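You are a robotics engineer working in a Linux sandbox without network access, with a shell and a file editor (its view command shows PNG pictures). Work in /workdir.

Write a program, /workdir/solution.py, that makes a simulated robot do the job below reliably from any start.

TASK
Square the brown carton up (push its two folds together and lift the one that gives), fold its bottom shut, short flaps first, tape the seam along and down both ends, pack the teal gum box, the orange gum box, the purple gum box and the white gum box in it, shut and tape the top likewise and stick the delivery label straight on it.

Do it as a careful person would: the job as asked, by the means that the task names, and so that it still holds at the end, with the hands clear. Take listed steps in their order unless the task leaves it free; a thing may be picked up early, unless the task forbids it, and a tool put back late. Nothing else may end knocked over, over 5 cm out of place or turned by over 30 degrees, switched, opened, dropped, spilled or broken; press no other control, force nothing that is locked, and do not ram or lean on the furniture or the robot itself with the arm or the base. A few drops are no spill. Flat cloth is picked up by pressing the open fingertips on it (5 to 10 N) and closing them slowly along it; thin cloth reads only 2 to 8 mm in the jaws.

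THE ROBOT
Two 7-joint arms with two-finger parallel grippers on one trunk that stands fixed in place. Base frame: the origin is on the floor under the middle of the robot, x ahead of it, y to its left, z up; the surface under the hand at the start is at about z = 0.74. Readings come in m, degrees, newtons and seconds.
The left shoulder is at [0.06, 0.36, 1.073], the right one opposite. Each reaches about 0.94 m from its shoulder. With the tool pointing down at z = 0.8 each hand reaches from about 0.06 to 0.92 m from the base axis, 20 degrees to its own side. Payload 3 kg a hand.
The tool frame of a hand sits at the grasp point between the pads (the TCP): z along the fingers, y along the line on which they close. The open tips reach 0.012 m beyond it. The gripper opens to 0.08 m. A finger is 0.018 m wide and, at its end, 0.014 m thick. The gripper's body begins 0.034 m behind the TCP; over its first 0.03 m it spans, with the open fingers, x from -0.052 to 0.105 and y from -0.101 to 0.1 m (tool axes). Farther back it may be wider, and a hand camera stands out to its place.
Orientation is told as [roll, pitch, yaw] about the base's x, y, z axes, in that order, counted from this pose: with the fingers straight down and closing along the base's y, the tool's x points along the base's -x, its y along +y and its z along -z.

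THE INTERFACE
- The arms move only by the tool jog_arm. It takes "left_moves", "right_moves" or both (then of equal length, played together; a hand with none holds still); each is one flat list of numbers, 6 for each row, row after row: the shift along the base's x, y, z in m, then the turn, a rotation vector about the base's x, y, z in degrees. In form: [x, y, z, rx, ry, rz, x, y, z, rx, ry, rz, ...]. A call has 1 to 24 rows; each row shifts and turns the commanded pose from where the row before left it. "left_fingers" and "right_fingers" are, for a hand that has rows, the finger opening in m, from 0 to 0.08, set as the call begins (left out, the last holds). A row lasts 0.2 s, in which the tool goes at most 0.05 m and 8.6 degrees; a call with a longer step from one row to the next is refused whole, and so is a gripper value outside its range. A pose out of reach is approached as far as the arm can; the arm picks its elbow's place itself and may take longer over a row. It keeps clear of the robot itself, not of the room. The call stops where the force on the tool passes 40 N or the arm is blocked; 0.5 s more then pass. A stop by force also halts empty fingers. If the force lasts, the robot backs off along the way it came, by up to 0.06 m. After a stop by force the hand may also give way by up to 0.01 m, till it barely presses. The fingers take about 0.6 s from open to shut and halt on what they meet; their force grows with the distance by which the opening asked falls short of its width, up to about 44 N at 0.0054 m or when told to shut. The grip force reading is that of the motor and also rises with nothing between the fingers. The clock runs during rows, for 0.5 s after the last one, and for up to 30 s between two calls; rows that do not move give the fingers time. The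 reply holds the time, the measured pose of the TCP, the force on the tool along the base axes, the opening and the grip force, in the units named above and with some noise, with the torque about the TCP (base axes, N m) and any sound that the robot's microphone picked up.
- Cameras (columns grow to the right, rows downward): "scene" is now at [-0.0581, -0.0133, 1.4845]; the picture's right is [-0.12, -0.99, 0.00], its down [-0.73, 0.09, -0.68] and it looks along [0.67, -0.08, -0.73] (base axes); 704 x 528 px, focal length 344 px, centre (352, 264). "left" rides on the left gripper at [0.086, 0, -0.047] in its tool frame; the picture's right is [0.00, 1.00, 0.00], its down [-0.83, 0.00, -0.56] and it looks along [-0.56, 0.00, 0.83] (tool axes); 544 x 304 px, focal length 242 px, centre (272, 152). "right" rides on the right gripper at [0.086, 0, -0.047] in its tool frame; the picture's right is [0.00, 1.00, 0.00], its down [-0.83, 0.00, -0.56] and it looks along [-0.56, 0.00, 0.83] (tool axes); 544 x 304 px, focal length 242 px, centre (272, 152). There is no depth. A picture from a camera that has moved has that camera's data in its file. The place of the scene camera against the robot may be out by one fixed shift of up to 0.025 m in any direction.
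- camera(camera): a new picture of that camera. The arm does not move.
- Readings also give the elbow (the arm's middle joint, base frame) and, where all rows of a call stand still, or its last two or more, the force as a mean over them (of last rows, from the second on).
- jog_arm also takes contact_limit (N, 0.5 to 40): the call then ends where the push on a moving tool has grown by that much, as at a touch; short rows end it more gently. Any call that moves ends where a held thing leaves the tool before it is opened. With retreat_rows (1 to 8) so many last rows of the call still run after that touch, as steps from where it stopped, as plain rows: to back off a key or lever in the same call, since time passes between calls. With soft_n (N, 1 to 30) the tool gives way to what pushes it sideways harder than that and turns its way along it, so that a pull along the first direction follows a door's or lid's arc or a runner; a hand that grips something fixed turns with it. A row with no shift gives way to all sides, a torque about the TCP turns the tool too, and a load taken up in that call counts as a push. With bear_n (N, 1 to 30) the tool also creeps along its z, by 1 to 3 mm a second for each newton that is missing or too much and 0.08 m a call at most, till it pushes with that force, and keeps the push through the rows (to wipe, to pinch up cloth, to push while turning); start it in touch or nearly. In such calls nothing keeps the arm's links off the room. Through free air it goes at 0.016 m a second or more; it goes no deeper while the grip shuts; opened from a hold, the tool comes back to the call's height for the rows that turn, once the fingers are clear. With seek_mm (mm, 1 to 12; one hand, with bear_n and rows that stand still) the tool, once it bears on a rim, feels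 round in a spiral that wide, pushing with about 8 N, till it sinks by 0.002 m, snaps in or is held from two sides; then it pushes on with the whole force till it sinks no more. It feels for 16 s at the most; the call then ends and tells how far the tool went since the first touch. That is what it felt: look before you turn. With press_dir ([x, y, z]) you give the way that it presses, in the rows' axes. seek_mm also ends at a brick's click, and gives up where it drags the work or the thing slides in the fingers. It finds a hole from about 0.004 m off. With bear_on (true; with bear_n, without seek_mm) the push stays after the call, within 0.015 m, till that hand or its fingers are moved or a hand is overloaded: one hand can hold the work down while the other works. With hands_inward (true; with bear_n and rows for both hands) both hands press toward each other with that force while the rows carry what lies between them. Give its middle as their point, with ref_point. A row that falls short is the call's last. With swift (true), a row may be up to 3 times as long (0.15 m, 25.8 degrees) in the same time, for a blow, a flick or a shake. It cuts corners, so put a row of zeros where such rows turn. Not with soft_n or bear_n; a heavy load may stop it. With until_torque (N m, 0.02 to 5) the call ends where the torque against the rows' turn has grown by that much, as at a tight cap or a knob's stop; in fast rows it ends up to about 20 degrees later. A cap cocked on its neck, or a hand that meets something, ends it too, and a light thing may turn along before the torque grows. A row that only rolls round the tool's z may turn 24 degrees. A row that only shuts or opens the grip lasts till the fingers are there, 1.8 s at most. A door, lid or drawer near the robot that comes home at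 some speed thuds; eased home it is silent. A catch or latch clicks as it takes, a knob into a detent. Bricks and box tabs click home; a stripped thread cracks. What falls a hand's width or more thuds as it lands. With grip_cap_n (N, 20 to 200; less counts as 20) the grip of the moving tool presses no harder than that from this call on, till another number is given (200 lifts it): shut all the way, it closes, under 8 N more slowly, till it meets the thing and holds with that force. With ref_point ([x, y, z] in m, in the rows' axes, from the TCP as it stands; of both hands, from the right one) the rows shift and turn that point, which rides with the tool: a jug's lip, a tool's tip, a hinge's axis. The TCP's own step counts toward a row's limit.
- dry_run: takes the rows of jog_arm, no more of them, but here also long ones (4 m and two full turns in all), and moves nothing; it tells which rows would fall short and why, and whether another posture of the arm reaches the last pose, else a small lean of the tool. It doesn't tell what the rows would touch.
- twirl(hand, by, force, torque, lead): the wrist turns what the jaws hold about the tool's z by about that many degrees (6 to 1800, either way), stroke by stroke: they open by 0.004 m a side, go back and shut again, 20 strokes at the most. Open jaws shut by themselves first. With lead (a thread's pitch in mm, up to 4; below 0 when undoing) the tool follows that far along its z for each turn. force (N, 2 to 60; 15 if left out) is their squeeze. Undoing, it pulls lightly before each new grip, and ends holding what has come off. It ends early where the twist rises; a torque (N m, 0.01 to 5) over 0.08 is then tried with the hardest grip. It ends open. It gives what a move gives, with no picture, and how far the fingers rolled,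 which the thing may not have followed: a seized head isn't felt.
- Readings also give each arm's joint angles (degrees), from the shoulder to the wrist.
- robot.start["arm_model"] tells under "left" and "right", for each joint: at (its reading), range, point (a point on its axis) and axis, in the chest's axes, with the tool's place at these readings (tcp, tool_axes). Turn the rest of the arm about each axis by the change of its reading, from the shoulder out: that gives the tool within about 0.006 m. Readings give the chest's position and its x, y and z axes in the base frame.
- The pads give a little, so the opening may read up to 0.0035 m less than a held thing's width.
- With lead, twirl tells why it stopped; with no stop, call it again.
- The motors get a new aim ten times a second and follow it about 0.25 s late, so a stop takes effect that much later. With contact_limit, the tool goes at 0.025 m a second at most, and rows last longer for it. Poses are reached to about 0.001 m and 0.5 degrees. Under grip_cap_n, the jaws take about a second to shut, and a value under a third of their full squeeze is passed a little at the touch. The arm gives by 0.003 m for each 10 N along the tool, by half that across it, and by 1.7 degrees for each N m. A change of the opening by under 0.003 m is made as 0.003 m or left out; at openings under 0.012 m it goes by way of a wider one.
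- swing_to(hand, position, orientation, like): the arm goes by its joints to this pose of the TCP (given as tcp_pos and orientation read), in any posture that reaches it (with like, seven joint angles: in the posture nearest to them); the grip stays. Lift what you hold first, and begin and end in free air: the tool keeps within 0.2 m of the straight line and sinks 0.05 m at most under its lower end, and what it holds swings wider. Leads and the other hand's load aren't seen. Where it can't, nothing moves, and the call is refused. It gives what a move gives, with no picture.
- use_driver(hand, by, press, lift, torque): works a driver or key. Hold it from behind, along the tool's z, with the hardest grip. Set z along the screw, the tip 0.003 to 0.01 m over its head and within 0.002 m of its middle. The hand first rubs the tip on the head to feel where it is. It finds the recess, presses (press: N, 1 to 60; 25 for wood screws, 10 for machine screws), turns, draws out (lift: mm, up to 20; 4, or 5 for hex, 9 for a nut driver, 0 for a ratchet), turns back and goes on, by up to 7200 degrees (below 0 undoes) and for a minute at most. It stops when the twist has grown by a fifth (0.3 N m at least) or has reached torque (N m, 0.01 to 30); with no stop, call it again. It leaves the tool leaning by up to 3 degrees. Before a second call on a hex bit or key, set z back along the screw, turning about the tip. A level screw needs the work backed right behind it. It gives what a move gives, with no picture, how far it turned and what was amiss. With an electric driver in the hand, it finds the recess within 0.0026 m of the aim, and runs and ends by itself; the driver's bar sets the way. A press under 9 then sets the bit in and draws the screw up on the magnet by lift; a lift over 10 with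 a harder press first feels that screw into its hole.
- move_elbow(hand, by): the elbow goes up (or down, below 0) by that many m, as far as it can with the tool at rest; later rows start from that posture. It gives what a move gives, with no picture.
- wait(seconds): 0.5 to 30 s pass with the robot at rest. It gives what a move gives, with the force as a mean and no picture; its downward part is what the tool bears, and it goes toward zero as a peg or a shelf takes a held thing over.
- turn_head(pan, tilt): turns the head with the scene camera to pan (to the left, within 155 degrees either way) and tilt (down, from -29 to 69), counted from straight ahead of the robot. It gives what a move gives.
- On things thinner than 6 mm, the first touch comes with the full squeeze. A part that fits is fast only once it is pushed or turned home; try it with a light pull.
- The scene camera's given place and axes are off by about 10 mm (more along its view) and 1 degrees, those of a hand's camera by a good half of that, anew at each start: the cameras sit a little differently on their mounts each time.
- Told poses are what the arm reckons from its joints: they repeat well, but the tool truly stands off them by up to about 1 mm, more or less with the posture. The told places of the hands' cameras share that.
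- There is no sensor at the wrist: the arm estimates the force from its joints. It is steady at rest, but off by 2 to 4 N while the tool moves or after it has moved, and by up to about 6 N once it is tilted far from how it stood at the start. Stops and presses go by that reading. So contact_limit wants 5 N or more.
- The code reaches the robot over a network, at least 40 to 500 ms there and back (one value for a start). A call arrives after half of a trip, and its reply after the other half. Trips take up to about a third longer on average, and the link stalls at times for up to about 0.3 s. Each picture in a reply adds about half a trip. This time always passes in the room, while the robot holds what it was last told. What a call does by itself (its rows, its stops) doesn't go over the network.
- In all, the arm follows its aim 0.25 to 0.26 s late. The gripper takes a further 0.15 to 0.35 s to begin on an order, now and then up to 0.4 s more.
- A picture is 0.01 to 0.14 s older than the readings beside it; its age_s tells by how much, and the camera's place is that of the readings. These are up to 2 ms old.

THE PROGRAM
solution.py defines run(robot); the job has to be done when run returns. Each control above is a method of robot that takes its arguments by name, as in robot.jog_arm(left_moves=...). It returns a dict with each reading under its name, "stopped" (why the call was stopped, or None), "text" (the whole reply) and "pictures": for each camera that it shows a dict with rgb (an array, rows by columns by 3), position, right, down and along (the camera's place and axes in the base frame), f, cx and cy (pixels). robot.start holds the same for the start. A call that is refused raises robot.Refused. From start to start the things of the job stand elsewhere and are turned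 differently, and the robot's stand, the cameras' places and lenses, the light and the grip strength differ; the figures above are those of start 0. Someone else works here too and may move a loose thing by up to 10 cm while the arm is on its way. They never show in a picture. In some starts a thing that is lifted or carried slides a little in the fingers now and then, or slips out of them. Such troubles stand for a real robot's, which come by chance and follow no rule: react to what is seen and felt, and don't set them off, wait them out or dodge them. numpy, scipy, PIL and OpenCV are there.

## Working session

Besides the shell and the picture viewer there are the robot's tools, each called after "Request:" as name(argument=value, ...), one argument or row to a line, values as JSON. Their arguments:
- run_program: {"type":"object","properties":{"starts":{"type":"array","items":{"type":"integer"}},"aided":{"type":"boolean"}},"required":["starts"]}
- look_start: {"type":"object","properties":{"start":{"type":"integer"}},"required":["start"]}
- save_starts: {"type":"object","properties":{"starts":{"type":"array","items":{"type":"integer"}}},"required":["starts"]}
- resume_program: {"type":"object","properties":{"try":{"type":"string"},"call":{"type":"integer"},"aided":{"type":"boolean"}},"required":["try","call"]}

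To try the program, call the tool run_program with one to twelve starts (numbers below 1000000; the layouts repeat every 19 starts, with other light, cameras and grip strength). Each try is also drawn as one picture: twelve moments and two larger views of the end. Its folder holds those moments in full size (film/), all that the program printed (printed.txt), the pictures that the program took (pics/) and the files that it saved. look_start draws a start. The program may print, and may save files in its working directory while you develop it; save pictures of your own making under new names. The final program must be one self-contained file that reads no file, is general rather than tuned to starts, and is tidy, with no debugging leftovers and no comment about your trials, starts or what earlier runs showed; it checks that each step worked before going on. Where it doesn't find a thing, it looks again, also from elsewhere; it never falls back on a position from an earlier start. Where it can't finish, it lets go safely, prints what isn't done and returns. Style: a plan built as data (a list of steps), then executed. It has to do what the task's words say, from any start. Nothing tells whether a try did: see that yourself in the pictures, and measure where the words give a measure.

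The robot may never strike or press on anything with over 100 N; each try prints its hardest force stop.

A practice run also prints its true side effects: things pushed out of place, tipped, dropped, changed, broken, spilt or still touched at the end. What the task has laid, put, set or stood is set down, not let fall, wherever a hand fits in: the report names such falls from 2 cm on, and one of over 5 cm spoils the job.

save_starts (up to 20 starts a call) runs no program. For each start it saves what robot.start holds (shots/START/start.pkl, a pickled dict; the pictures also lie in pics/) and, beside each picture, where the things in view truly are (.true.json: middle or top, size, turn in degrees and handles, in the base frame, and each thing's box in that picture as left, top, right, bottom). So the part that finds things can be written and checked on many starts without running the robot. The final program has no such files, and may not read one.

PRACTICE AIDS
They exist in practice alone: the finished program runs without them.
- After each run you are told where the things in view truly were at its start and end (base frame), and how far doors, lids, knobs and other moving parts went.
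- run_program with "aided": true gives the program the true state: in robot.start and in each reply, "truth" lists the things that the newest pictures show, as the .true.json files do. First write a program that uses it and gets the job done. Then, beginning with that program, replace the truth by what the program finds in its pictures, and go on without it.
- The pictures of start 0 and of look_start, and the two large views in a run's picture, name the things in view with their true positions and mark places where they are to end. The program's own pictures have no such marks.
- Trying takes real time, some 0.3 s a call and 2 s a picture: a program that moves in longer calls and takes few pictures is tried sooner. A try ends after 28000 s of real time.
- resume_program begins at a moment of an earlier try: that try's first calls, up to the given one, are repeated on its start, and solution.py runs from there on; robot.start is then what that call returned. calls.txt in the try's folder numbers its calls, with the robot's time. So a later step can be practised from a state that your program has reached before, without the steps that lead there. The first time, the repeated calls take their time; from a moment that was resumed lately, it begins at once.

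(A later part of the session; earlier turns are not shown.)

```bash
cd /workdir && cat dev/base.py && cat dev/e8.py dev/r8.py && ls dev runs
```

```text
import numpy as np, cv2, json, pickle
from scipy.spatial.transform import Rotation as Rot
R0 = np.diag([-1.0, 1.0, -1.0])
def A(*a): return np.array(a, float)
def rpy(r, p, y): return Rot.from_euler('xyz', [r, p, y], degrees=True).as_matrix() @ R0
def to_rpy(R): return Rot.from_matrix(R @ R0.T).as_euler('xyz', degrees=True)
def rot(axis, deg):
    axis = np.array(axis, float); return Rot.from_rotvec(axis / np.linalg.norm(axis) * np.radians(deg)).as_matrix()
def unit(v): v = np.array(v, float); return v / np.linalg.norm(v)
def frame(z, x):
    z = unit(z); x = unit(np.array(x, float) - z * np.dot(x, z)); return np.column_stack([x, np.cross(z, x), z])
np.set_printoptions(precision=4, suppress=True, linewidth=160)
def log(*a):
    with open('log.txt', 'a') as f: print(*a, file=f)
class Bot:
    def __init__(s, robot):
        s.r = robot; s.last = robot.start; s.cmd = {h: s.pose(h) for h in ('left', 'right')}
    def pose(s, h):
        return np.array(s.last[h + '_tcp_pos']), rpy(*s.last[h + '_orientation'])
    def rows(s, h, pts, step=0.04, turn=7.5):
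        p, R = s.cmd[h]; segs = []
        for q, Q in pts:
            q = p if q is None else np.array(q, float); Q = R if Q is None else Q
            rv = Rot.from_matrix(Q @ R.T).as_rotvec(degrees=True)
            n = max(1, int(np.ceil(max(np.linalg.norm(q - p) / step, np.linalg.norm(rv) / turn))))
            segs.append((np.r_[q - p, rv], n)); p, R = q, Q
        return segs
    def go(s, left=None, right=None, step=0.04, turn=7.5, lf=None, rf=None, hold=0, **kw):
        segs = {h: s.rows(h, pts if isinstance(pts, list) else [pts], step, turn) for h, pts in (('left', left), ('right', right)) if pts is not None}
        out = {h: [] for h in segs}
        for i in range(max(len(v) for v in segs.values())):
            n = max(v[i][1] for v in segs.values() if i < len(v))
            for h, v in segs.items():
                out[h] += [v[i][0] / n if i < len(v) else np.zeros(6)] * n
        for h in out: out[h] += [np.zeros(6)] * hold
        N = len(next(iter(out.values())))
        for k in range(0, N, 24):
            a = {h + '_moves': [float(x) for x in np.ravel(v[k:k + 24])] for h, v in out.items()}
            if lf is not None: a['left_fingers'] = lf
            if rf is not None: a['right_fingers'] = rf
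            s.last = s.r.jog_arm(**a, **kw)
            for h, v in out.items():
                p, R = s.cmd[h]
                for r in v[k:k + 24]: p = p + r[:3]; R = Rot.from_rotvec(r[3:], degrees=True).as_matrix() @ R
                s.cmd[h] = (p, R)
                if 'bear_n' in kw or 'soft_n' in kw or (h + ' hand out of reach') in s.last['text']: s.cmd[h] = s.pose(h)
            for l in s.last['text'].split('\n'):
                if 'out of reach' in l or 'sound' in l: log('  !', l[:200])
            if s.last['stopped']:
                for h in out: s.cmd[h] = s.pose(h)
                if 'changed by as much' not in s.last['stopped']: log('STOPPED', s.last['stopped'][:110])
                break
        return s.last
    def show(s, tag=''):
        L = s.last
        log(tag, 't=%.0f' % L['time'], *['| %s %s e=%s F=%s w=%.0f' % (h[0], np.round(np.array(L[h + '_tcp_pos']) * 1000).astype(int).tolist(), np.round((np.array(L[h + '_tcp_pos']) - s.cmd[h][0]) * 1000).astype(int).tolist(), np.round(L[h + '_contact_force']).astype(int).tolist(), L[h + '_opening'] * 1000) for h in ('left', 'right')])
    def pic(s, cam, name=None):
        r = s.r.camera(camera=cam); P = r['pictures'][cam]
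        s.truth = r.get('truth')
        if name: pickle.dump((P, s.truth), open(name + '.pkl', 'wb')); cv2.imwrite(name + '.png', P['rgb'][..., ::-1])
        return P
def cam_pose(eye, target, up=(0, 0, 1), flip=False):
    """tool pose that puts the hand camera at eye looking at target; image down is towards up (natural pose)"""
    al = unit(np.array(target, float) - eye); dn = unit(np.array(up, float) - al * np.dot(up, al))
    if flip: dn = -dn
    C = np.column_stack([np.cross(dn, al), dn, al])
    T = np.column_stack([[0, 1, 0], [-0.8272, 0, -0.5619], [-0.5619, 0, 0.8272]])
    R = Rot.from_matrix(C @ T.T).as_matrix()
    return np.array(eye, float) - R @ A(0.086, 0, -0.047), R
Z = A(0, 0, 1)
def truth(b, cams=('scene',), name=None, quiet=False):
    T = {}
    for c in cams:
        b.pic(c, name and name + '_' + c)
        for t in b.truth or []: T[t['name']] = t
    if not quiet:
        s = []
        for n, t in T.items():
            if 'carton' in n:
                n = n.replace('brown carton', '').strip() or 'C'
                n = ''.join(w[0] for w in n.split())
                s.append('%s=%s' % (n, t['now']) if 'now' in t else '%s%s yaw %s tilt %s' % (n, t.get('centre', t.get('top')), t.get('yaw'), t.get('tilt')))
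        log('   T', name or '', ' '.join(sorted(s)))
    return T
def dirn(a): return A(np.cos(np.radians(a)), np.sin(np.radians(a)), 0)
def lean(out, t):
    """camera outward, wrist leaning outward by t"""
    t = np.radians(t); return frame(-Z*np.cos(t) - out*np.sin(t), out)
def at(pt, R, tip=(-0.009, 0, 0.012)): return (pt - R @ np.array(tip), R)
def split(h, R):
    ax = np.cross(-Z, R[:, 2]); s = np.linalg.norm(ax); tilt = ax / s * np.arctan2(s, -R[2, 2]) if s > 1e-6 else np.zeros(3)
    U = Rot.from_rotvec(-tilt).as_matrix() @ R
    yaw = np.degrees(np.arctan2(-U[1, 0], -U[0, 0])); mid = 60 if h == 'right' else -60
    return tilt, (yaw - mid + 180) % 360 - 180 + mid
def via(b, h, goal, n=6):
    (p, R), (q, Q) = b.cmd[h], goal; (t0, y0), (t1, y1) = split(h, R), split(h, Q)
    return [(p + (q - p)*f, Rot.from_rotvec(t0 + (t1 - t0)*f).as_matrix() @ rpy(0, 0, y0 + (y1 - y0)*f)) for f in np.arange(1, n + 1)/n]
def fly(b, left=None, right=None, **kw):
    return b.go(left=left and via(b, 'left', left), right=right and via(b, 'right', right), step=0.049, turn=8.5, **kw)
def up(pose, dz): return (pose[0] + Z*dz, pose[1])
def turned(pose, pivot, Q, to=None): return ((pivot if to is None else to) + Q @ (pose[0] - pivot), Q @ pose[1])
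def square(b, c, ex):
    L = lambda x, z, t=15: at(c + ex*x + Z*z, lean(-ex, t))
    Rr = lambda x, z, t=15: at(c + ex*x + Z*z, lean(ex, t))
    def arc(th, r=0.0, dx=0.0, t=15):
        a = np.radians(th); return Rr(0.095 + dx + (0.125 - r)*np.cos(a), 0.0045 + (0.125 - r)*np.sin(a), t)
    fly(b, left=L(-0.11, 0.15), right=Rr(0.235, 0.15), lf=0.05, rf=0.05)
    b.go(left=L(-0.11, 0.025), right=Rr(0.235, 0.025))
    b.go(left=L(-0.11, 0.0048), right=Rr(0.235, 0.0087), step=0.005)
    b.go(left=L(-0.089, 0.0048), right=Rr(0.215, 0.0087), step=0.004); b.show()
    b.go(right=[arc(th, 0.003, -0.003) for th in (8, 14, 20)], step=0.005); b.show('20')
    b.go(right=[arc(th, 0.003, -0.003) for th in (30, 40)], step=0.008); b.show('40')
    b.go(right=[arc(th, 0.002, -0.003) for th in (50, 60, 70)], left=[L(-0.09, 0.0062, 21), L(-0.09, 0.0078, 27), L(-0.09, 0.009, 32)], step=0.008)
    b.go(right=[arc(th, r, -0.002) for th, r in ((76, 0.004), (82, 0.007))], step=0.008); b.show('82')
    b.go(left=[L(-0.11, 0.012, 32), L(-0.22, 0.10, 32)], step=0.02)
    for th, r in ((90, 0.006), (100, 0.005), (110, 0.004), (120, 0.003), (130, 0.002), (138, 0.002), (130, 0.002), (120, 0.002), (110, 0.002), (100, 0.002), (90, 0.002)):
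        b.go(right=arc(th, r, -0.002), step=0.008, hold=2); b.show('th=%d' % th)
        if th >= 120 or th == 90: truth(b, ('scene',))
    b.go(right=arc(90, -0.05), step=0.01)
    return truth(b, ('scene',), 'sq')
def roll(b, u0, grip, centre, u1, to, sign, r0, half=0.099):
    """hug the end walls at grip, turn by 90 deg about u"""
    H = {h: turned(at(grip + u0*s*half, lean(u0*s, 45)), grip, rot(u0, -sign*r0)) for h, s in (('left', 1), ('right', -1))}
    off = lambda P, u, d, dz=0: dict(left=(P['left'][0] + u*d + Z*dz, P['left'][1]), right=(P['right'][0] - u*d + Z*dz, P['right'][1]))
    fly(b, **off(H, u0, 0.04, 0.12), lf=0.04, rf=0.04); b.go(**off(H, u0, 0.02)); b.show('beside')
    b.go(**off(H, u0, -0.004), step=0.005, hold=2); b.show('hug')
    H = off(H, u0, -0.004); yaw = np.degrees(np.arctan2(np.cross(u0, u1)[2], u0 @ u1))
    path = {h: [up(H[h], 0.02)] + [turned(H[h], centre, rot(Z, yaw*f) @ rot(u0, sign*90*f), centre + (to - centre)*f + Z*(0.02 + 0.03*np.sin(np.pi*f))) for f in np.arange(1, 13)/12] for h in H}
    b.go(**path, step=0.02, turn=6); b.show('turned')
    E = {h: up(path[h][-1], -0.02) for h in H}
    b.go(**E, step=0.005, hold=2); b.show('down'); truth(b, ('scene',), 'rolled')
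    b.go(**off(E, u1, 0.03), step=0.01); b.go(**off(E, u1, 0.05, 0.12))
def short_flaps(b, c, u, H, top=135):
    w = np.cross(Z, u)
    def P(s, al, rho, out=0.0):
        n = u*s; a = np.radians(al); t = np.radians(12)
        R = frame(-Z*np.cos(t) - n*np.sin(t), w*s); inward = -np.sign(R[:, 1] @ n)
        pt = c + n*(0.097 + out) + Z*(H - 0.004) + rho*(-n*np.sin(a) + Z*np.cos(a)) + 0.002*(n*np.cos(a) + Z*np.sin(a))
        return at(pt, R, (0, inward*(0.054 if al < 78 else 0.040), 0.012))
    both = lambda L: dict(left=[P(1, *a) for a in L], right=[P(-1, *a) for a in L])
    fly(b, left=up(P(1, 0, 0.045, 0.025), 0.06), right=up(P(-1, 0, 0.045, 0.025), 0.06), lf=0.08, rf=0.08)
    b.go(**both([(0, 0.045, 0.025)])); b.show('short')
    for L in ([(0, 0.045), (15, 0.045), (30, 0.044), (45, 0.042)], [(60, 0.040), (75, 0.038), (90, 0.024)], [(105, 0.025), (120, 0.026)], [(top, 0.028)]):
        b.go(**both(L), step=0.008, hold=2); b.show('short %d' % L[-1][0]); truth(b, ('scene', 'left'), 's%d' % L[-1][0])
    b.go(**both([(110, 0.025), (80, 0.025)]), step=0.006); b.go(left=up(b.cmd['left'], 0.1), right=up(b.cmd['right'], 0.1))
    truth(b, ('scene', 'left', 'right'), 'short')
def long_flaps(b, c, u, H):
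    w = np.cross(Z, u)
    def P(s, al, rho, out=0.0):
        n = w*s; a = np.radians(al)
        return at(c + n*(0.0645 + out) + Z*H + rho*(-n*np.sin(a) + Z*np.cos(a)) + 0.002*(n*np.cos(a) + Z*np.sin(a)), lean(n, 40), (-0.009 if al < 50 else 0.009, 0, 0.012))
    both = lambda L: dict(left=[P(1, *a) for a in L], right=[P(-1, *a) for a in L])
    fly(b, left=up(P(1, 0, 0.045, 0.04), 0.09), right=up(P(-1, 0, 0.045, 0.04), 0.09), lf=0.05, rf=0.05)
    b.go(**both([(0, 0.045, 0.02)])); b.show('long')
    for L in ([(0, 0.045), (15, 0.045), (30, 0.044), (45, 0.042)], [(60, 0.026), (75, 0.026)], [(92, 0.026)]):
        b.go(**both(L), step=0.008, hold=2); b.show('long %d' % L[-1][0]); truth(b, ('scene', 'left'), 'l%d' % L[-1][0])
    b.go(**both([(60, 0.03), (30, 0.04, 0.02)]), step=0.008); b.go(left=up(b.cmd['left'], 0.1), right=up(b.cmd['right'], 0.1))
    truth(b, ('scene', 'left', 'right'), 'long')
WORK = A(0.48, -0.16, 0.74); U = dirn(40)
def run(robot):
    b = Bot(robot)
    T = {t['name']: t for t in robot.start['truth']}
    c = A(*T['brown carton']['centre']); c[2] = 0.74; ex = dirn(T['brown carton']['yaw'])
    T = square(b, c, ex)
    c = A(*T['brown carton']['centre']); c[2] = 0.74; ex = dirn(T['brown carton']['yaw'])
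    roll(b, -ex, c + Z*0.0665, c + Z*0.0665, U, WORK + Z*0.1115, 1, 35)
    truth(b, ('scene', 'left', 'right'), 'erect')
    short_flaps(b, WORK, U, 0.1595)
    long_flaps(b, WORK, U, 0.1595)
dev:
L
base.py
e1.py
e2.py
e3.py
e4.py
e5.py
e6.py
e7.py
e8.py
geo.py
mont.py
r8.py

runs:
002_start0
003_start12
004_start14
005_start7
006_start12
007_start12
008_start12
009_start12
010_start12
011_start12
```

View /workdir/start0/pics/000_scene.png

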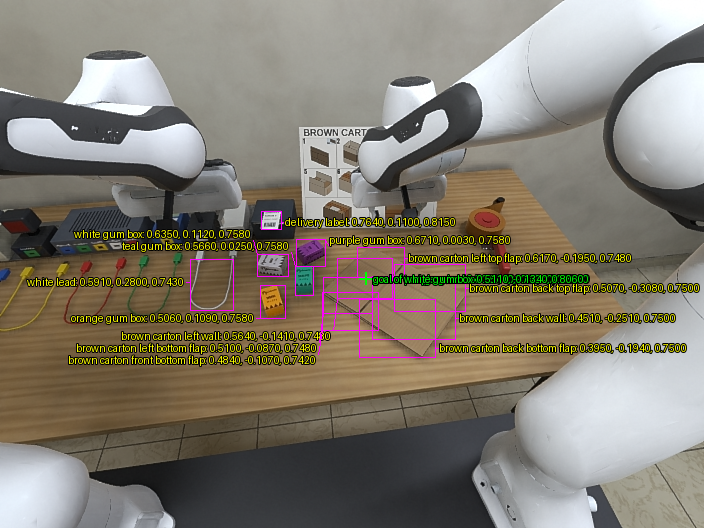

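```bash
cd /workdir && ls v runs/011_start12 runs/002_start0 runs/003_start12 runs/004_start14 runs/005_start7; cat shots/12/pics/000_scene.true.json | head -150; nproc; free -g
```

```text
runs/002_start0:
calls.txt
card.pkl
card.png
card1.pkl
card1.png
card2.pkl
card2.png
card3.pkl
card3.png
card4.pkl
card4.png
carton.pkl
carton.png
film
film.png
gun.pkl
gun.png
gun1.pkl
gun1.png
gun2.pkl
gun2.png
gun3.pkl
gun3.png
label.pkl
label.png
label1.pkl
label1.png
pics
printed.txt
solution.py

runs/003_start12:
a_left.pkl
a_left.png
a_right.pkl
a_right.png
a_scene.pkl
a_scene.png
b210_right.pkl
b210_right.png
b213_right.pkl
b213_right.png
b216_right.pkl
b216_right.png
b219_right.pkl
b219_right.png
b222_right.pkl
b222_right.png
c30_scene.pkl
c30_scene.png
c40_scene.pkl
c40_scene.png
c50_scene.pkl
c50_scene.png
c60_scene.pkl
c60_scene.png
c70_scene.pkl
c70_scene.png
c80_scene.pkl
c80_scene.png
c90_scene.pkl
c90_scene.png
calls.txt
d_scene.pkl
d_scene.png
e_right.pkl
e_right.png
e_scene.pkl
e_scene.png
film
film.png
pics
printed.txt
solution.py

runs/004_start14:
calls.txt
film
film.png
g0_right.pkl
g0_right.png
g1.pkl
g1.png
g2.pkl
g2.png
g3.pkl
g3.png
g4.pkl
g4.png
g5.pkl
g5.png
g6.pkl
g6.png
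g7.pkl
g7.png
pics
printed.txt
solution.py

runs/005_start7:
calls.txt
film
film.png
h0.pkl
h0.png
h1.pkl
h1.png
h2.pkl
h2.png
log.txt
pics
printed.txt
solution.py

runs/011_start12:
calls.txt
erect_left.pkl
erect_left.png
erect_right.pkl
erect_right.png
erect_scene.pkl
erect_scene.png
film
film.png
l45_left.pkl
l45_left.png
l45_scene.pkl
l45_scene.png
l75_left.pkl
l75_left.png
l75_scene.pkl
l75_scene.png
l92_left.pkl
l92_left.png
l92_scene.pkl
l92_scene.png
log.txt
long_left.pkl
long_left.png
long_right.pkl
long_right.png
long_scene.pkl
long_scene.png
pics
printed.txt
rolled_scene.pkl
rolled_scene.png
s120_left.pkl
s120_left.png
s120_scene.pkl
s120_scene.png
s135_left.pkl
s135_left.png
s135_scene.pkl
s135_scene.png
s45_left.pkl
s45_left.png
s45_scene.pkl
s45_scene.png
s90_left.pkl
s90_left.png
s90_scene.pkl
s90_scene.png
short_left.pkl
short_left.png
short_right.pkl
short_right.png
short_scene.pkl
short_scene.png
solution.py
sq_scene.pkl
sq_scene.png

v:
a.png
b.png
m.png
m0.png
m1.png
m2.png
m3.png
{"time_s": 0.0, "things": [{"name": "brown carton", "centre": [0.502, -0.188, 0.742], "size": [0.19, 0.096, 0.004], "yaw": -103.0, "tilt": 0, "foot_top_z": [0.74, 0.743]}, {"name": "teal gum box", "centre": [0.551, 0.181, 0.758], "size": [0.045, 0.07, 0.036], "yaw": -148.0, "tilt": 0, "foot_top_z": [0.74, 0.776], "box": [252, 266, 282, 293]}, {"name": "brown carton inside", "top": [0.462, -0.178, 0.806], "size": [0.178, 0.113], "yaw": -103.0}, {"name": "orange gum box", "centre": [0.712, -0.143, 0.758], "size": [0.045, 0.07, 0.036], "yaw": 179.0, "tilt": 0, "foot_top_z": [0.74, 0.776], "box": [354, 224, 376, 242]}, {"name": "purple gum box", "centre": [0.425, 0.114, 0.758], "size": [0.045, 0.07, 0.036], "yaw": -144.0, "tilt": 0, "foot_top_z": [0.74, 0.776], "box": [273, 297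, 304, 328]}, {"name": "white gum box", "centre": [0.624, 0.057, 0.758], "size": [0.045, 0.07, 0.036], "yaw": -74.0, "tilt": 0, "foot_top_z": [0.74, 0.776], "box": [297, 245, 318, 271]}, {"name": "delivery label", "centre": [0.799, 0.067, 0.815], "size": [0.05, 0.08, 0.0], "yaw": -87.0, "tilt": 0, "foot_top_z": [0.815, 0.816], "box": [293, 201, 309, 218]}, {"name": "brown carton front top flap", "centre": [0.58, -0.206, 0.742], "handles": [[0.603, -0.212, 0.742]], "moves": "turns", "axis": [-0.23, -0.97, 0.0], "pivot": [0.549, -0.199, 0.742], "now": 0.0, "shut_open": [90.0, 0.0]}, {"name": "brown carton left top flap", "centre": [0.584, -0.174, 0.748], "handles": [[0.607, -0.179, 0.748]], "moves": "turns", "axis": [0.23, 0.97, -0.03], "pivot": [0.553, -0.166, 0.748], "now": 0.0, "shut_open": [90.0, 0.0], "box": [360, 253, 398, 270]}, {"name": "brown carton back top flap", "centre": [0.552, -0.328, 0.75], "handles": [[0.575, -0.333, 0.75]], "moves": "turns", "axis": [0.23, 0.97, 0.0], "pivot": [0.521, -0.321, 0.75], "now": 0.0, "shut_open": [90.0, 0.0], "box": [400, 254, 460, 273]}, {"name": "brown carton left wall", "centre": [0.51, -0.156, 0.748], "moves": "turns", "axis": [-0.97, 0.23, 0.0], "pivot": [0.496, -0.217, 0.748], "now": 2.0, "shut_open": [90.0, 0.0], "box": [356, 268, 399, 294]}, {"name": "brown carton back wall", "centre": [0.474, -0.309, 0.75], "moves": "turns", "axis": [-0.97, 0.23, 0.0], "pivot": [0.452, -0.402, 0.748], "now": 178.0, "shut_open": [90.0, 0.0], "box": [398, 269, 466, 300]}, {"name": "brown carton left bottom flap", "centre": [0.436, -0.139, 0.748], "handles": [[0.408, -0.153, 0.749]], "moves": "turns", "axis": [-0.23, -0.97, 0.03], "pivot": [0.467, -0.146, 0.748], "now": 0.0, "shut_open": [90.0, 0.0], "box": [356, 291, 398, 312]}, {"name":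 "brown carton front bottom flap", "centre": [0.425, -0.17, 0.742], "handles": [[0.409, -0.134, 0.742]], "moves": "turns", "axis": [0.23, 0.97, 0.0], "pivot": [0.456, -0.177, 0.742], "now": 0.0, "shut_open": [90.0, 0.0], "box": [356, 296, 421, 317]}, {"name": "brown carton back bottom flap", "centre": [0.396, -0.291, 0.75], "handles": [[0.366, -0.316, 0.75]], "moves": "turns", "axis": [-0.23, -0.97, 0.0], "pivot": [0.427, -0.298, 0.75], "now": 0.0, "shut_open": [90.0, 0.0], "box": [400, 295, 467, 319]}, {"name": "white lead", "centre": [0.591, 0.28, 0.743], "corners": [[0.533, 0.314, 0.742], [0.526, 0.246, 0.742], [0.686, 0.232, 0.746], [0.686, 0.328, 0.746]], "top_z": 0.746, "box": [218, 252, 255, 296]}]}2
               total        used        free      shared  buff/cache   available
Mem:               3           0           3           0           0           3
Swap:              0           0           0
```

View /workdir/runs/002_start0/card2.png

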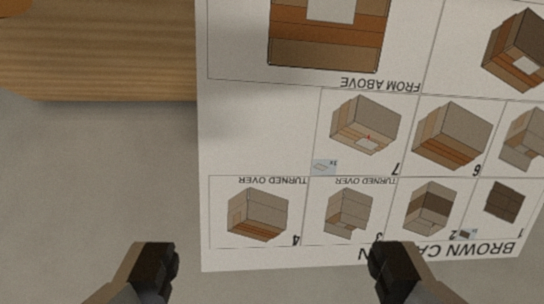

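View /workdir/runs/011_start12/film.png

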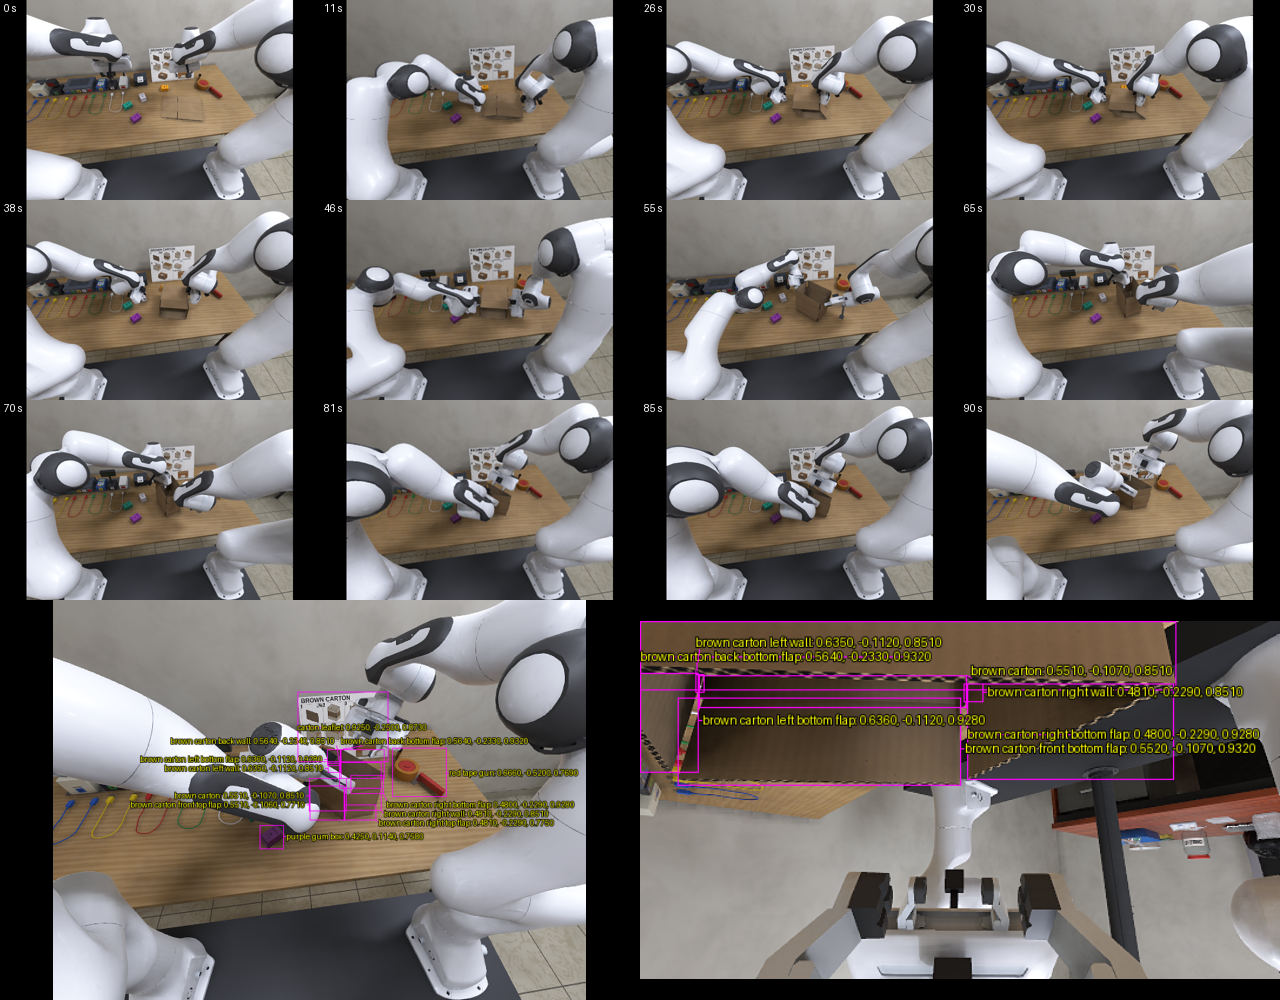

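```bash
cd /workdir && python3 -c "
import pickle
s=pickle.load(open('shots/12/start.pkl','rb'))
print(s.keys())
import pprint
pprint.pprint(s['arm_model'],width=200)
print(s['text'][:1500])
"; cat dev/mont.py dev/geo.py dev/L
```

```text
dict_keys(['stopped', 'text', 'time', 'left_tcp_pos', 'left_orientation', 'left_contact_force', 'left_wrist_torque', 'left_opening', 'left_grasp_force', 'left_joint angles', 'left_elbow', 'right_tcp_pos', 'right_orientation', 'right_contact_force', 'right_wrist_torque', 'right_opening', 'right_grasp_force', 'right_joint angles', 'right_elbow', 'chest position', 'chest axes', 'head pan, tilt', 'pictures', 'arm_model'])
{'left': {'at': [15.98, -6.09, 4.82, 125.16, 0.59, 60.89, 20.51],
          'axis': [[0.0, 0.0, -1.0], [0.2754, 0.9613, 0.0], [0.102, -0.0292, -0.9944], [0.3547, 0.9349, 0.0089], [-0.8185, 0.306, 0.4862], [0.3501, 0.9367, -0.0001], [-0.0002, 0.0002, 1.0]],
          'point': [[0.06, 0.36, 0.0], [0.06, 0.36, 0.0], [0.0278, 0.3692, 0.3142], [0.1045, 0.34, 0.3229], [0.4561, 0.2077, 0.2083], [0.4561, 0.2077, 0.2083], [0.5385, 0.1769, 0.1013]],
          'range': [[-164.0, 164.0], [-99.0, 99.0], [-164.0, 164.0], [6.0, 174.0], [-164.0, 164.0], [-33.0, 179.0], [-209.0, 119.0]],
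          'slides': [False, False, False, False, False, False, False],
          'tcp': [0.5385, 0.1769, 0.0013],
          'tool_axes': [[-1.0, -0.0003, -0.0002], [-0.0003, 1.0, -0.0002], [0.0002, -0.0002, -1.0]]},
 'right': {'at': [7.43, -0.27, 5.36, 128.87, 0.01, 51.37, 12.75],
           'axis': [[0.0, 0.0, 1.0], [-0.1293, 0.9916, 0.0], [-0.0047, -0.0006, 1.0], [-0.2214, 0.9752, -0.0004], [0.7622, 0.1728, -0.6239], [-0.2213, 0.9752, -0.0003], [0.0006, -0.0001, -1.0]],
           'point': [[0.06, -0.36, 0.0], [0.06, -0.36, 0.0], [0.0585, -0.3602, 0.316], [0.139, -0.3419, 0.3164], [0.4818, -0.2642, 0.1413], [0.4818, -0.2642, 0.1413], [0.5677, -0.2447, 0.0344]],
           'range': [[-164.0, 164.0], [-99.0, 99.0], [-164.0, 164.0], [6.0, 174.0], [-164.0, 164.0], [-33.0, 179.0], [-209.0, 119.0]],
           'slides': [False, False, False, False, False, False, False],
           'tcp': [0.5678, -0.2447, -0.0656],
           'tool_axes': [[-1.0, -0.0006, -0.0006], [-0.0006, 1.0, -0.0001], [0.0006, -0.0001, -1.0]]}}
time: 0.0
left_tcp_pos: [0.5384, 0.1771, 1.0744]
left_orientation: [0.0, 0.0, 0.0]
left_contact_force: [0.0, 0.0, 0.0]
left_wrist_torque: [0.0, 0.0, 0.0]
left_opening: 0.0801
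left_grasp_force: 0.0
left_joint angles: [16.0, -6.1, 4.8, 125.2, 0.6, 60.9, 20.5]
left_elbow: [0.104, 0.34, 1.3959]
right_tcp_pos: [0.5679, -0.2446, 1.0074]
right_orientation: [0.0, 0.0, 0.1]
right_contact_force: [0.0, 0.0, 0.0]
right_wrist_torque: [0.0, 0.0, 0.0]
right_opening: 0.0801
right_grasp_force: 0.1
right_joint angles: [7.4, -0.3, 5.4, 128.9, 0.0, 51.4, 12.7]
right_elbow: [0.1391, -0.3418, 1.389]
chest position: [-0.0, -0.0, 1.0729]
chest axes: [[1.0, 0.0004, 0.0], [-0.0004, 1.0, 0.0], [0.0, 0.0, 1.0]]
head pan, tilt: [-6.4, 49.6]
import sys, cv2, numpy as np
def mont(files, out, cols=2, scale=1.0, flip=False):
    ims=[]
    for f in files:
        im=cv2.imread(f)
        if im is None: print('missing',f); continue
        if flip and im.shape[0]==304: im=im[::-1,::-1].copy()
        im=cv2.resize(im,None,fx=scale,fy=scale,interpolation=cv2.INTER_CUBIC if scale>1 else cv2.INTER_AREA)
        cv2.putText(im,f.split('/')[-1][:-4],(3,12),0,0.45,(0,255,255),1)
        ims.append(im)
    h=max(i.shape[0] for i in ims); w=max(i.shape[1] for i in ims)
    rows=(len(ims)+cols-1)//cols
    W=np.zeros((rows*h,cols*w,3),np.uint8)
    for k,i in enumerate(ims): W[k//cols*h:k//cols*h+i.shape[0],k%cols*w:k%cols*w+i.shape[1]]=i
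    cv2.imwrite(out,W)
if __name__=='__main__':
    mont(sys.argv[4:], '/workdir/v/m.png', int(sys.argv[1]), float(sys.argv[2]), sys.argv[3]=='1')
import numpy as np, cv2, pickle
def proj(P, X):
    d = np.asarray(X, float) - np.array(P['position'])
    z = d @ np.array(P['along'])
    return np.stack([P['cx'] + P['f'] * (d @ np.array(P['right'])) / z, P['cy'] + P['f'] * (d @ np.array(P['down'])) / z], -1)
def ortho(P, o, ex, ey, xr, yr, res):
    xs = np.arange(xr[0], xr[1], res); ys = np.arange(yr[1], yr[0], -res)
    X = np.array(o) + xs[None, :, None] * np.array(ex) + ys[:, None, None] * np.array(ey)
    uv = proj(P, X).astype(np.float32)
    return cv2.remap(np.ascontiguousarray(P['rgb'][..., ::-1]), uv[..., 0] - 0.5, uv[..., 1] - 0.5, cv2.INTER_CUBIC)
def grid(im, xr, yr, res, step=0.02):
    for x in np.arange(np.ceil(xr[0] / step) * step, xr[1], step):
        c = int(round((x - xr[0]) / res)); im[::3, min(c, im.shape[1] - 1)] = (0, 255, 255); cv2.putText(im, '%d' % round(x * 1000), (c + 1, 10), 0, 0.35, (0, 0, 255))
    for y in np.arange(np.ceil(yr[0] / step) * step, yr[1], step):
        r = int(round((yr[1] - y) / res)); im[min(r, im.shape[0] - 1), ::3] = (0, 255, 255); cv2.putText(im, '%d' % round(y * 1000), (1, r - 1), 0, 0.35, (0, 0, 255))
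    return im
#!/bin/bash
cd /workdir/runs; d=$(ls -d * | sort -n | tail -1); echo $d $(date +%T); cat $d/log.txt | sed -E 's/ (bbf|btf|fbf|ftf|lbf|ltf|rbf|rtf)=-?0\.[0-9]//g; s/ i\[[^N]*None//; s/, /,/g'
```

```bash
cd /workdir && python3 dev/mont.py 3 1 1 runs/004_start14/g1.png runs/004_start14/g2.png runs/004_start14/g3.png runs/004_start14/g4.png runs/004_start14/g5.png runs/004_start14/g6.png runs/005_start7/h0.png runs/005_start7/h1.png runs/005_start7/h2.png; cat runs/004_start14/solution.py | tail -30; cat runs/005_start7/solution.py | tail -20
```

```text
def truth(b, cams=('scene',), name=None, quiet=False):
    T = {}
    for c in cams:
        b.pic(c, name and name + '_' + c)
        for t in b.truth or []: T[t['name']] = t
    if not quiet:
        s = []
        for n, t in T.items():
            if 'carton' in n:
                n = n.replace('brown carton', '').strip() or 'C'
                n = ''.join(w[0] for w in n.split())
                s.append('%s=%s' % (n, t['now']) if 'now' in t else '%s%s yaw %s tilt %s' % (n, t.get('centre', t.get('top')), t.get('yaw'), t.get('tilt')))
        print('   T', name or '', ' '.join(sorted(s)))
    return T
def run(robot):
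    b = Bot(robot)
    b.go(right=cam_pose(A(0.62,-0.52,1.05), A(0.62,-0.52,0.74), up=(0,1,0)))
    T = truth(b, ('right',), 'g0', quiet=True); g = T['red tape gun']; print(g)
    c = A(*g['centre']); c[2] = 0.74; yaw = np.radians(g['yaw'])
    ex = A(np.cos(yaw), np.sin(yaw), 0); ey = np.cross(Z, ex)
    W = lambda x, y, z: c + ex*x + ey*y + Z*z
    b.go(right=cam_pose(W(0.14,-0.05,0.19), W(0.14,-0.05,0.0), up=ey)); b.pic('right','g1')
    b.go(right=cam_pose(W(0.11,-0.02,0.19), W(0.11,-0.02,0.0), up=ey)); b.pic('right','g2')
    b.go(right=cam_pose(W(0.13,-0.17,0.13), W(0.13,-0.03,0.04), up=Z)); b.pic('right','g3')
    b.go(right=cam_pose(W(0.14,-0.05,0.25), W(0.14,-0.05,0.0), up=ey))
    b.go(right=cam_pose(W(0.26,-0.05,0.15), W(0.14,-0.03,0.04), up=Z)); b.pic('right','g4'); b.show()
    b.go(right=cam_pose(W(0.22,0.03,0.16), W(0.13,-0.03,0.04), up=Z)); b.pic('right','g5'); b.show()
    b.go(right=cam_pose(W(0.14,-0.05,0.25), W(0.14,-0.05,0.0), up=ey))
    b.go(right=cam_pose(W(-0.08,-0.0,0.19), W(-0.08,0,0.0), up=ey)); b.pic('right','g6')
    b.go(right=cam_pose(W(0.0,-0.0,0.3), W(0,0,0.0), up=ey)); b.pic('right','g7')
    return T
def run(robot):
    b = Bot(robot)
    P = A(0.45, -0.22, 0)
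    b.go(right=(A(0.5,-0.1,1.0), rpy(0,0,0)), left=cam_pose(A(0.5,0.25,1.05), A(0.5,-0.1,1.05)), rf=0.0); b.pic('left','h0')
    b.go(right=(A(0.5,-0.1,1.0), rpy(0,0,90))); b.pic('left','h1')
    b.go(right=(A(0.5,-0.1,1.0), rpy(0,0,90)), rf=0.08, hold=4); b.pic('left','h2')
    b.go(left=(A(0.45,0.35,1.1), rpy(0,0,0)))
    for name, ax, angs in (('camup', 'y', (0,15,30,40,50,60,70,80)), ('camdown', 'y', (-10,-20,-30,-45,-60)), ('side', 'x', (10,20,30,45,60))):
        for a in angs:
            if name == 'camup': R = rot((1,0,0), a) @ rpy(0,0,-90)
            elif name == 'camdown': R = rot((1,0,0), -a) @ rpy(0,0,90)
            else: R = rot((1,0,0), a) @ rpy(0,0,0)
            pts = np.array([[x,y,z] for x in (-0.052,0.105) for y in (-0.1,0.1) for z in (-0.034,-0.064)] + [[0,0,0.015]])
            h = -(pts @ R.T)[:,2].min()
            b.go(right=[(P + Z*0.92, R), (P + Z*(0.74+h+0.012), R)], rf=0.0)
            b.go(right=(P + Z*0.73, R), contact_limit=5, step=0.02)
            p, Rm = b.pose('right')
            log(name, a, 'h=%.4f' % (p[2]-0.74), 'down in tool', Rm.T @ -Z, b.last['right_contact_force'], b.last['right_wrist_torque'], b.last['right_joint angles'], b.last['stopped'] is not None)
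            b.go(right=(P + Z*0.9, R))
```

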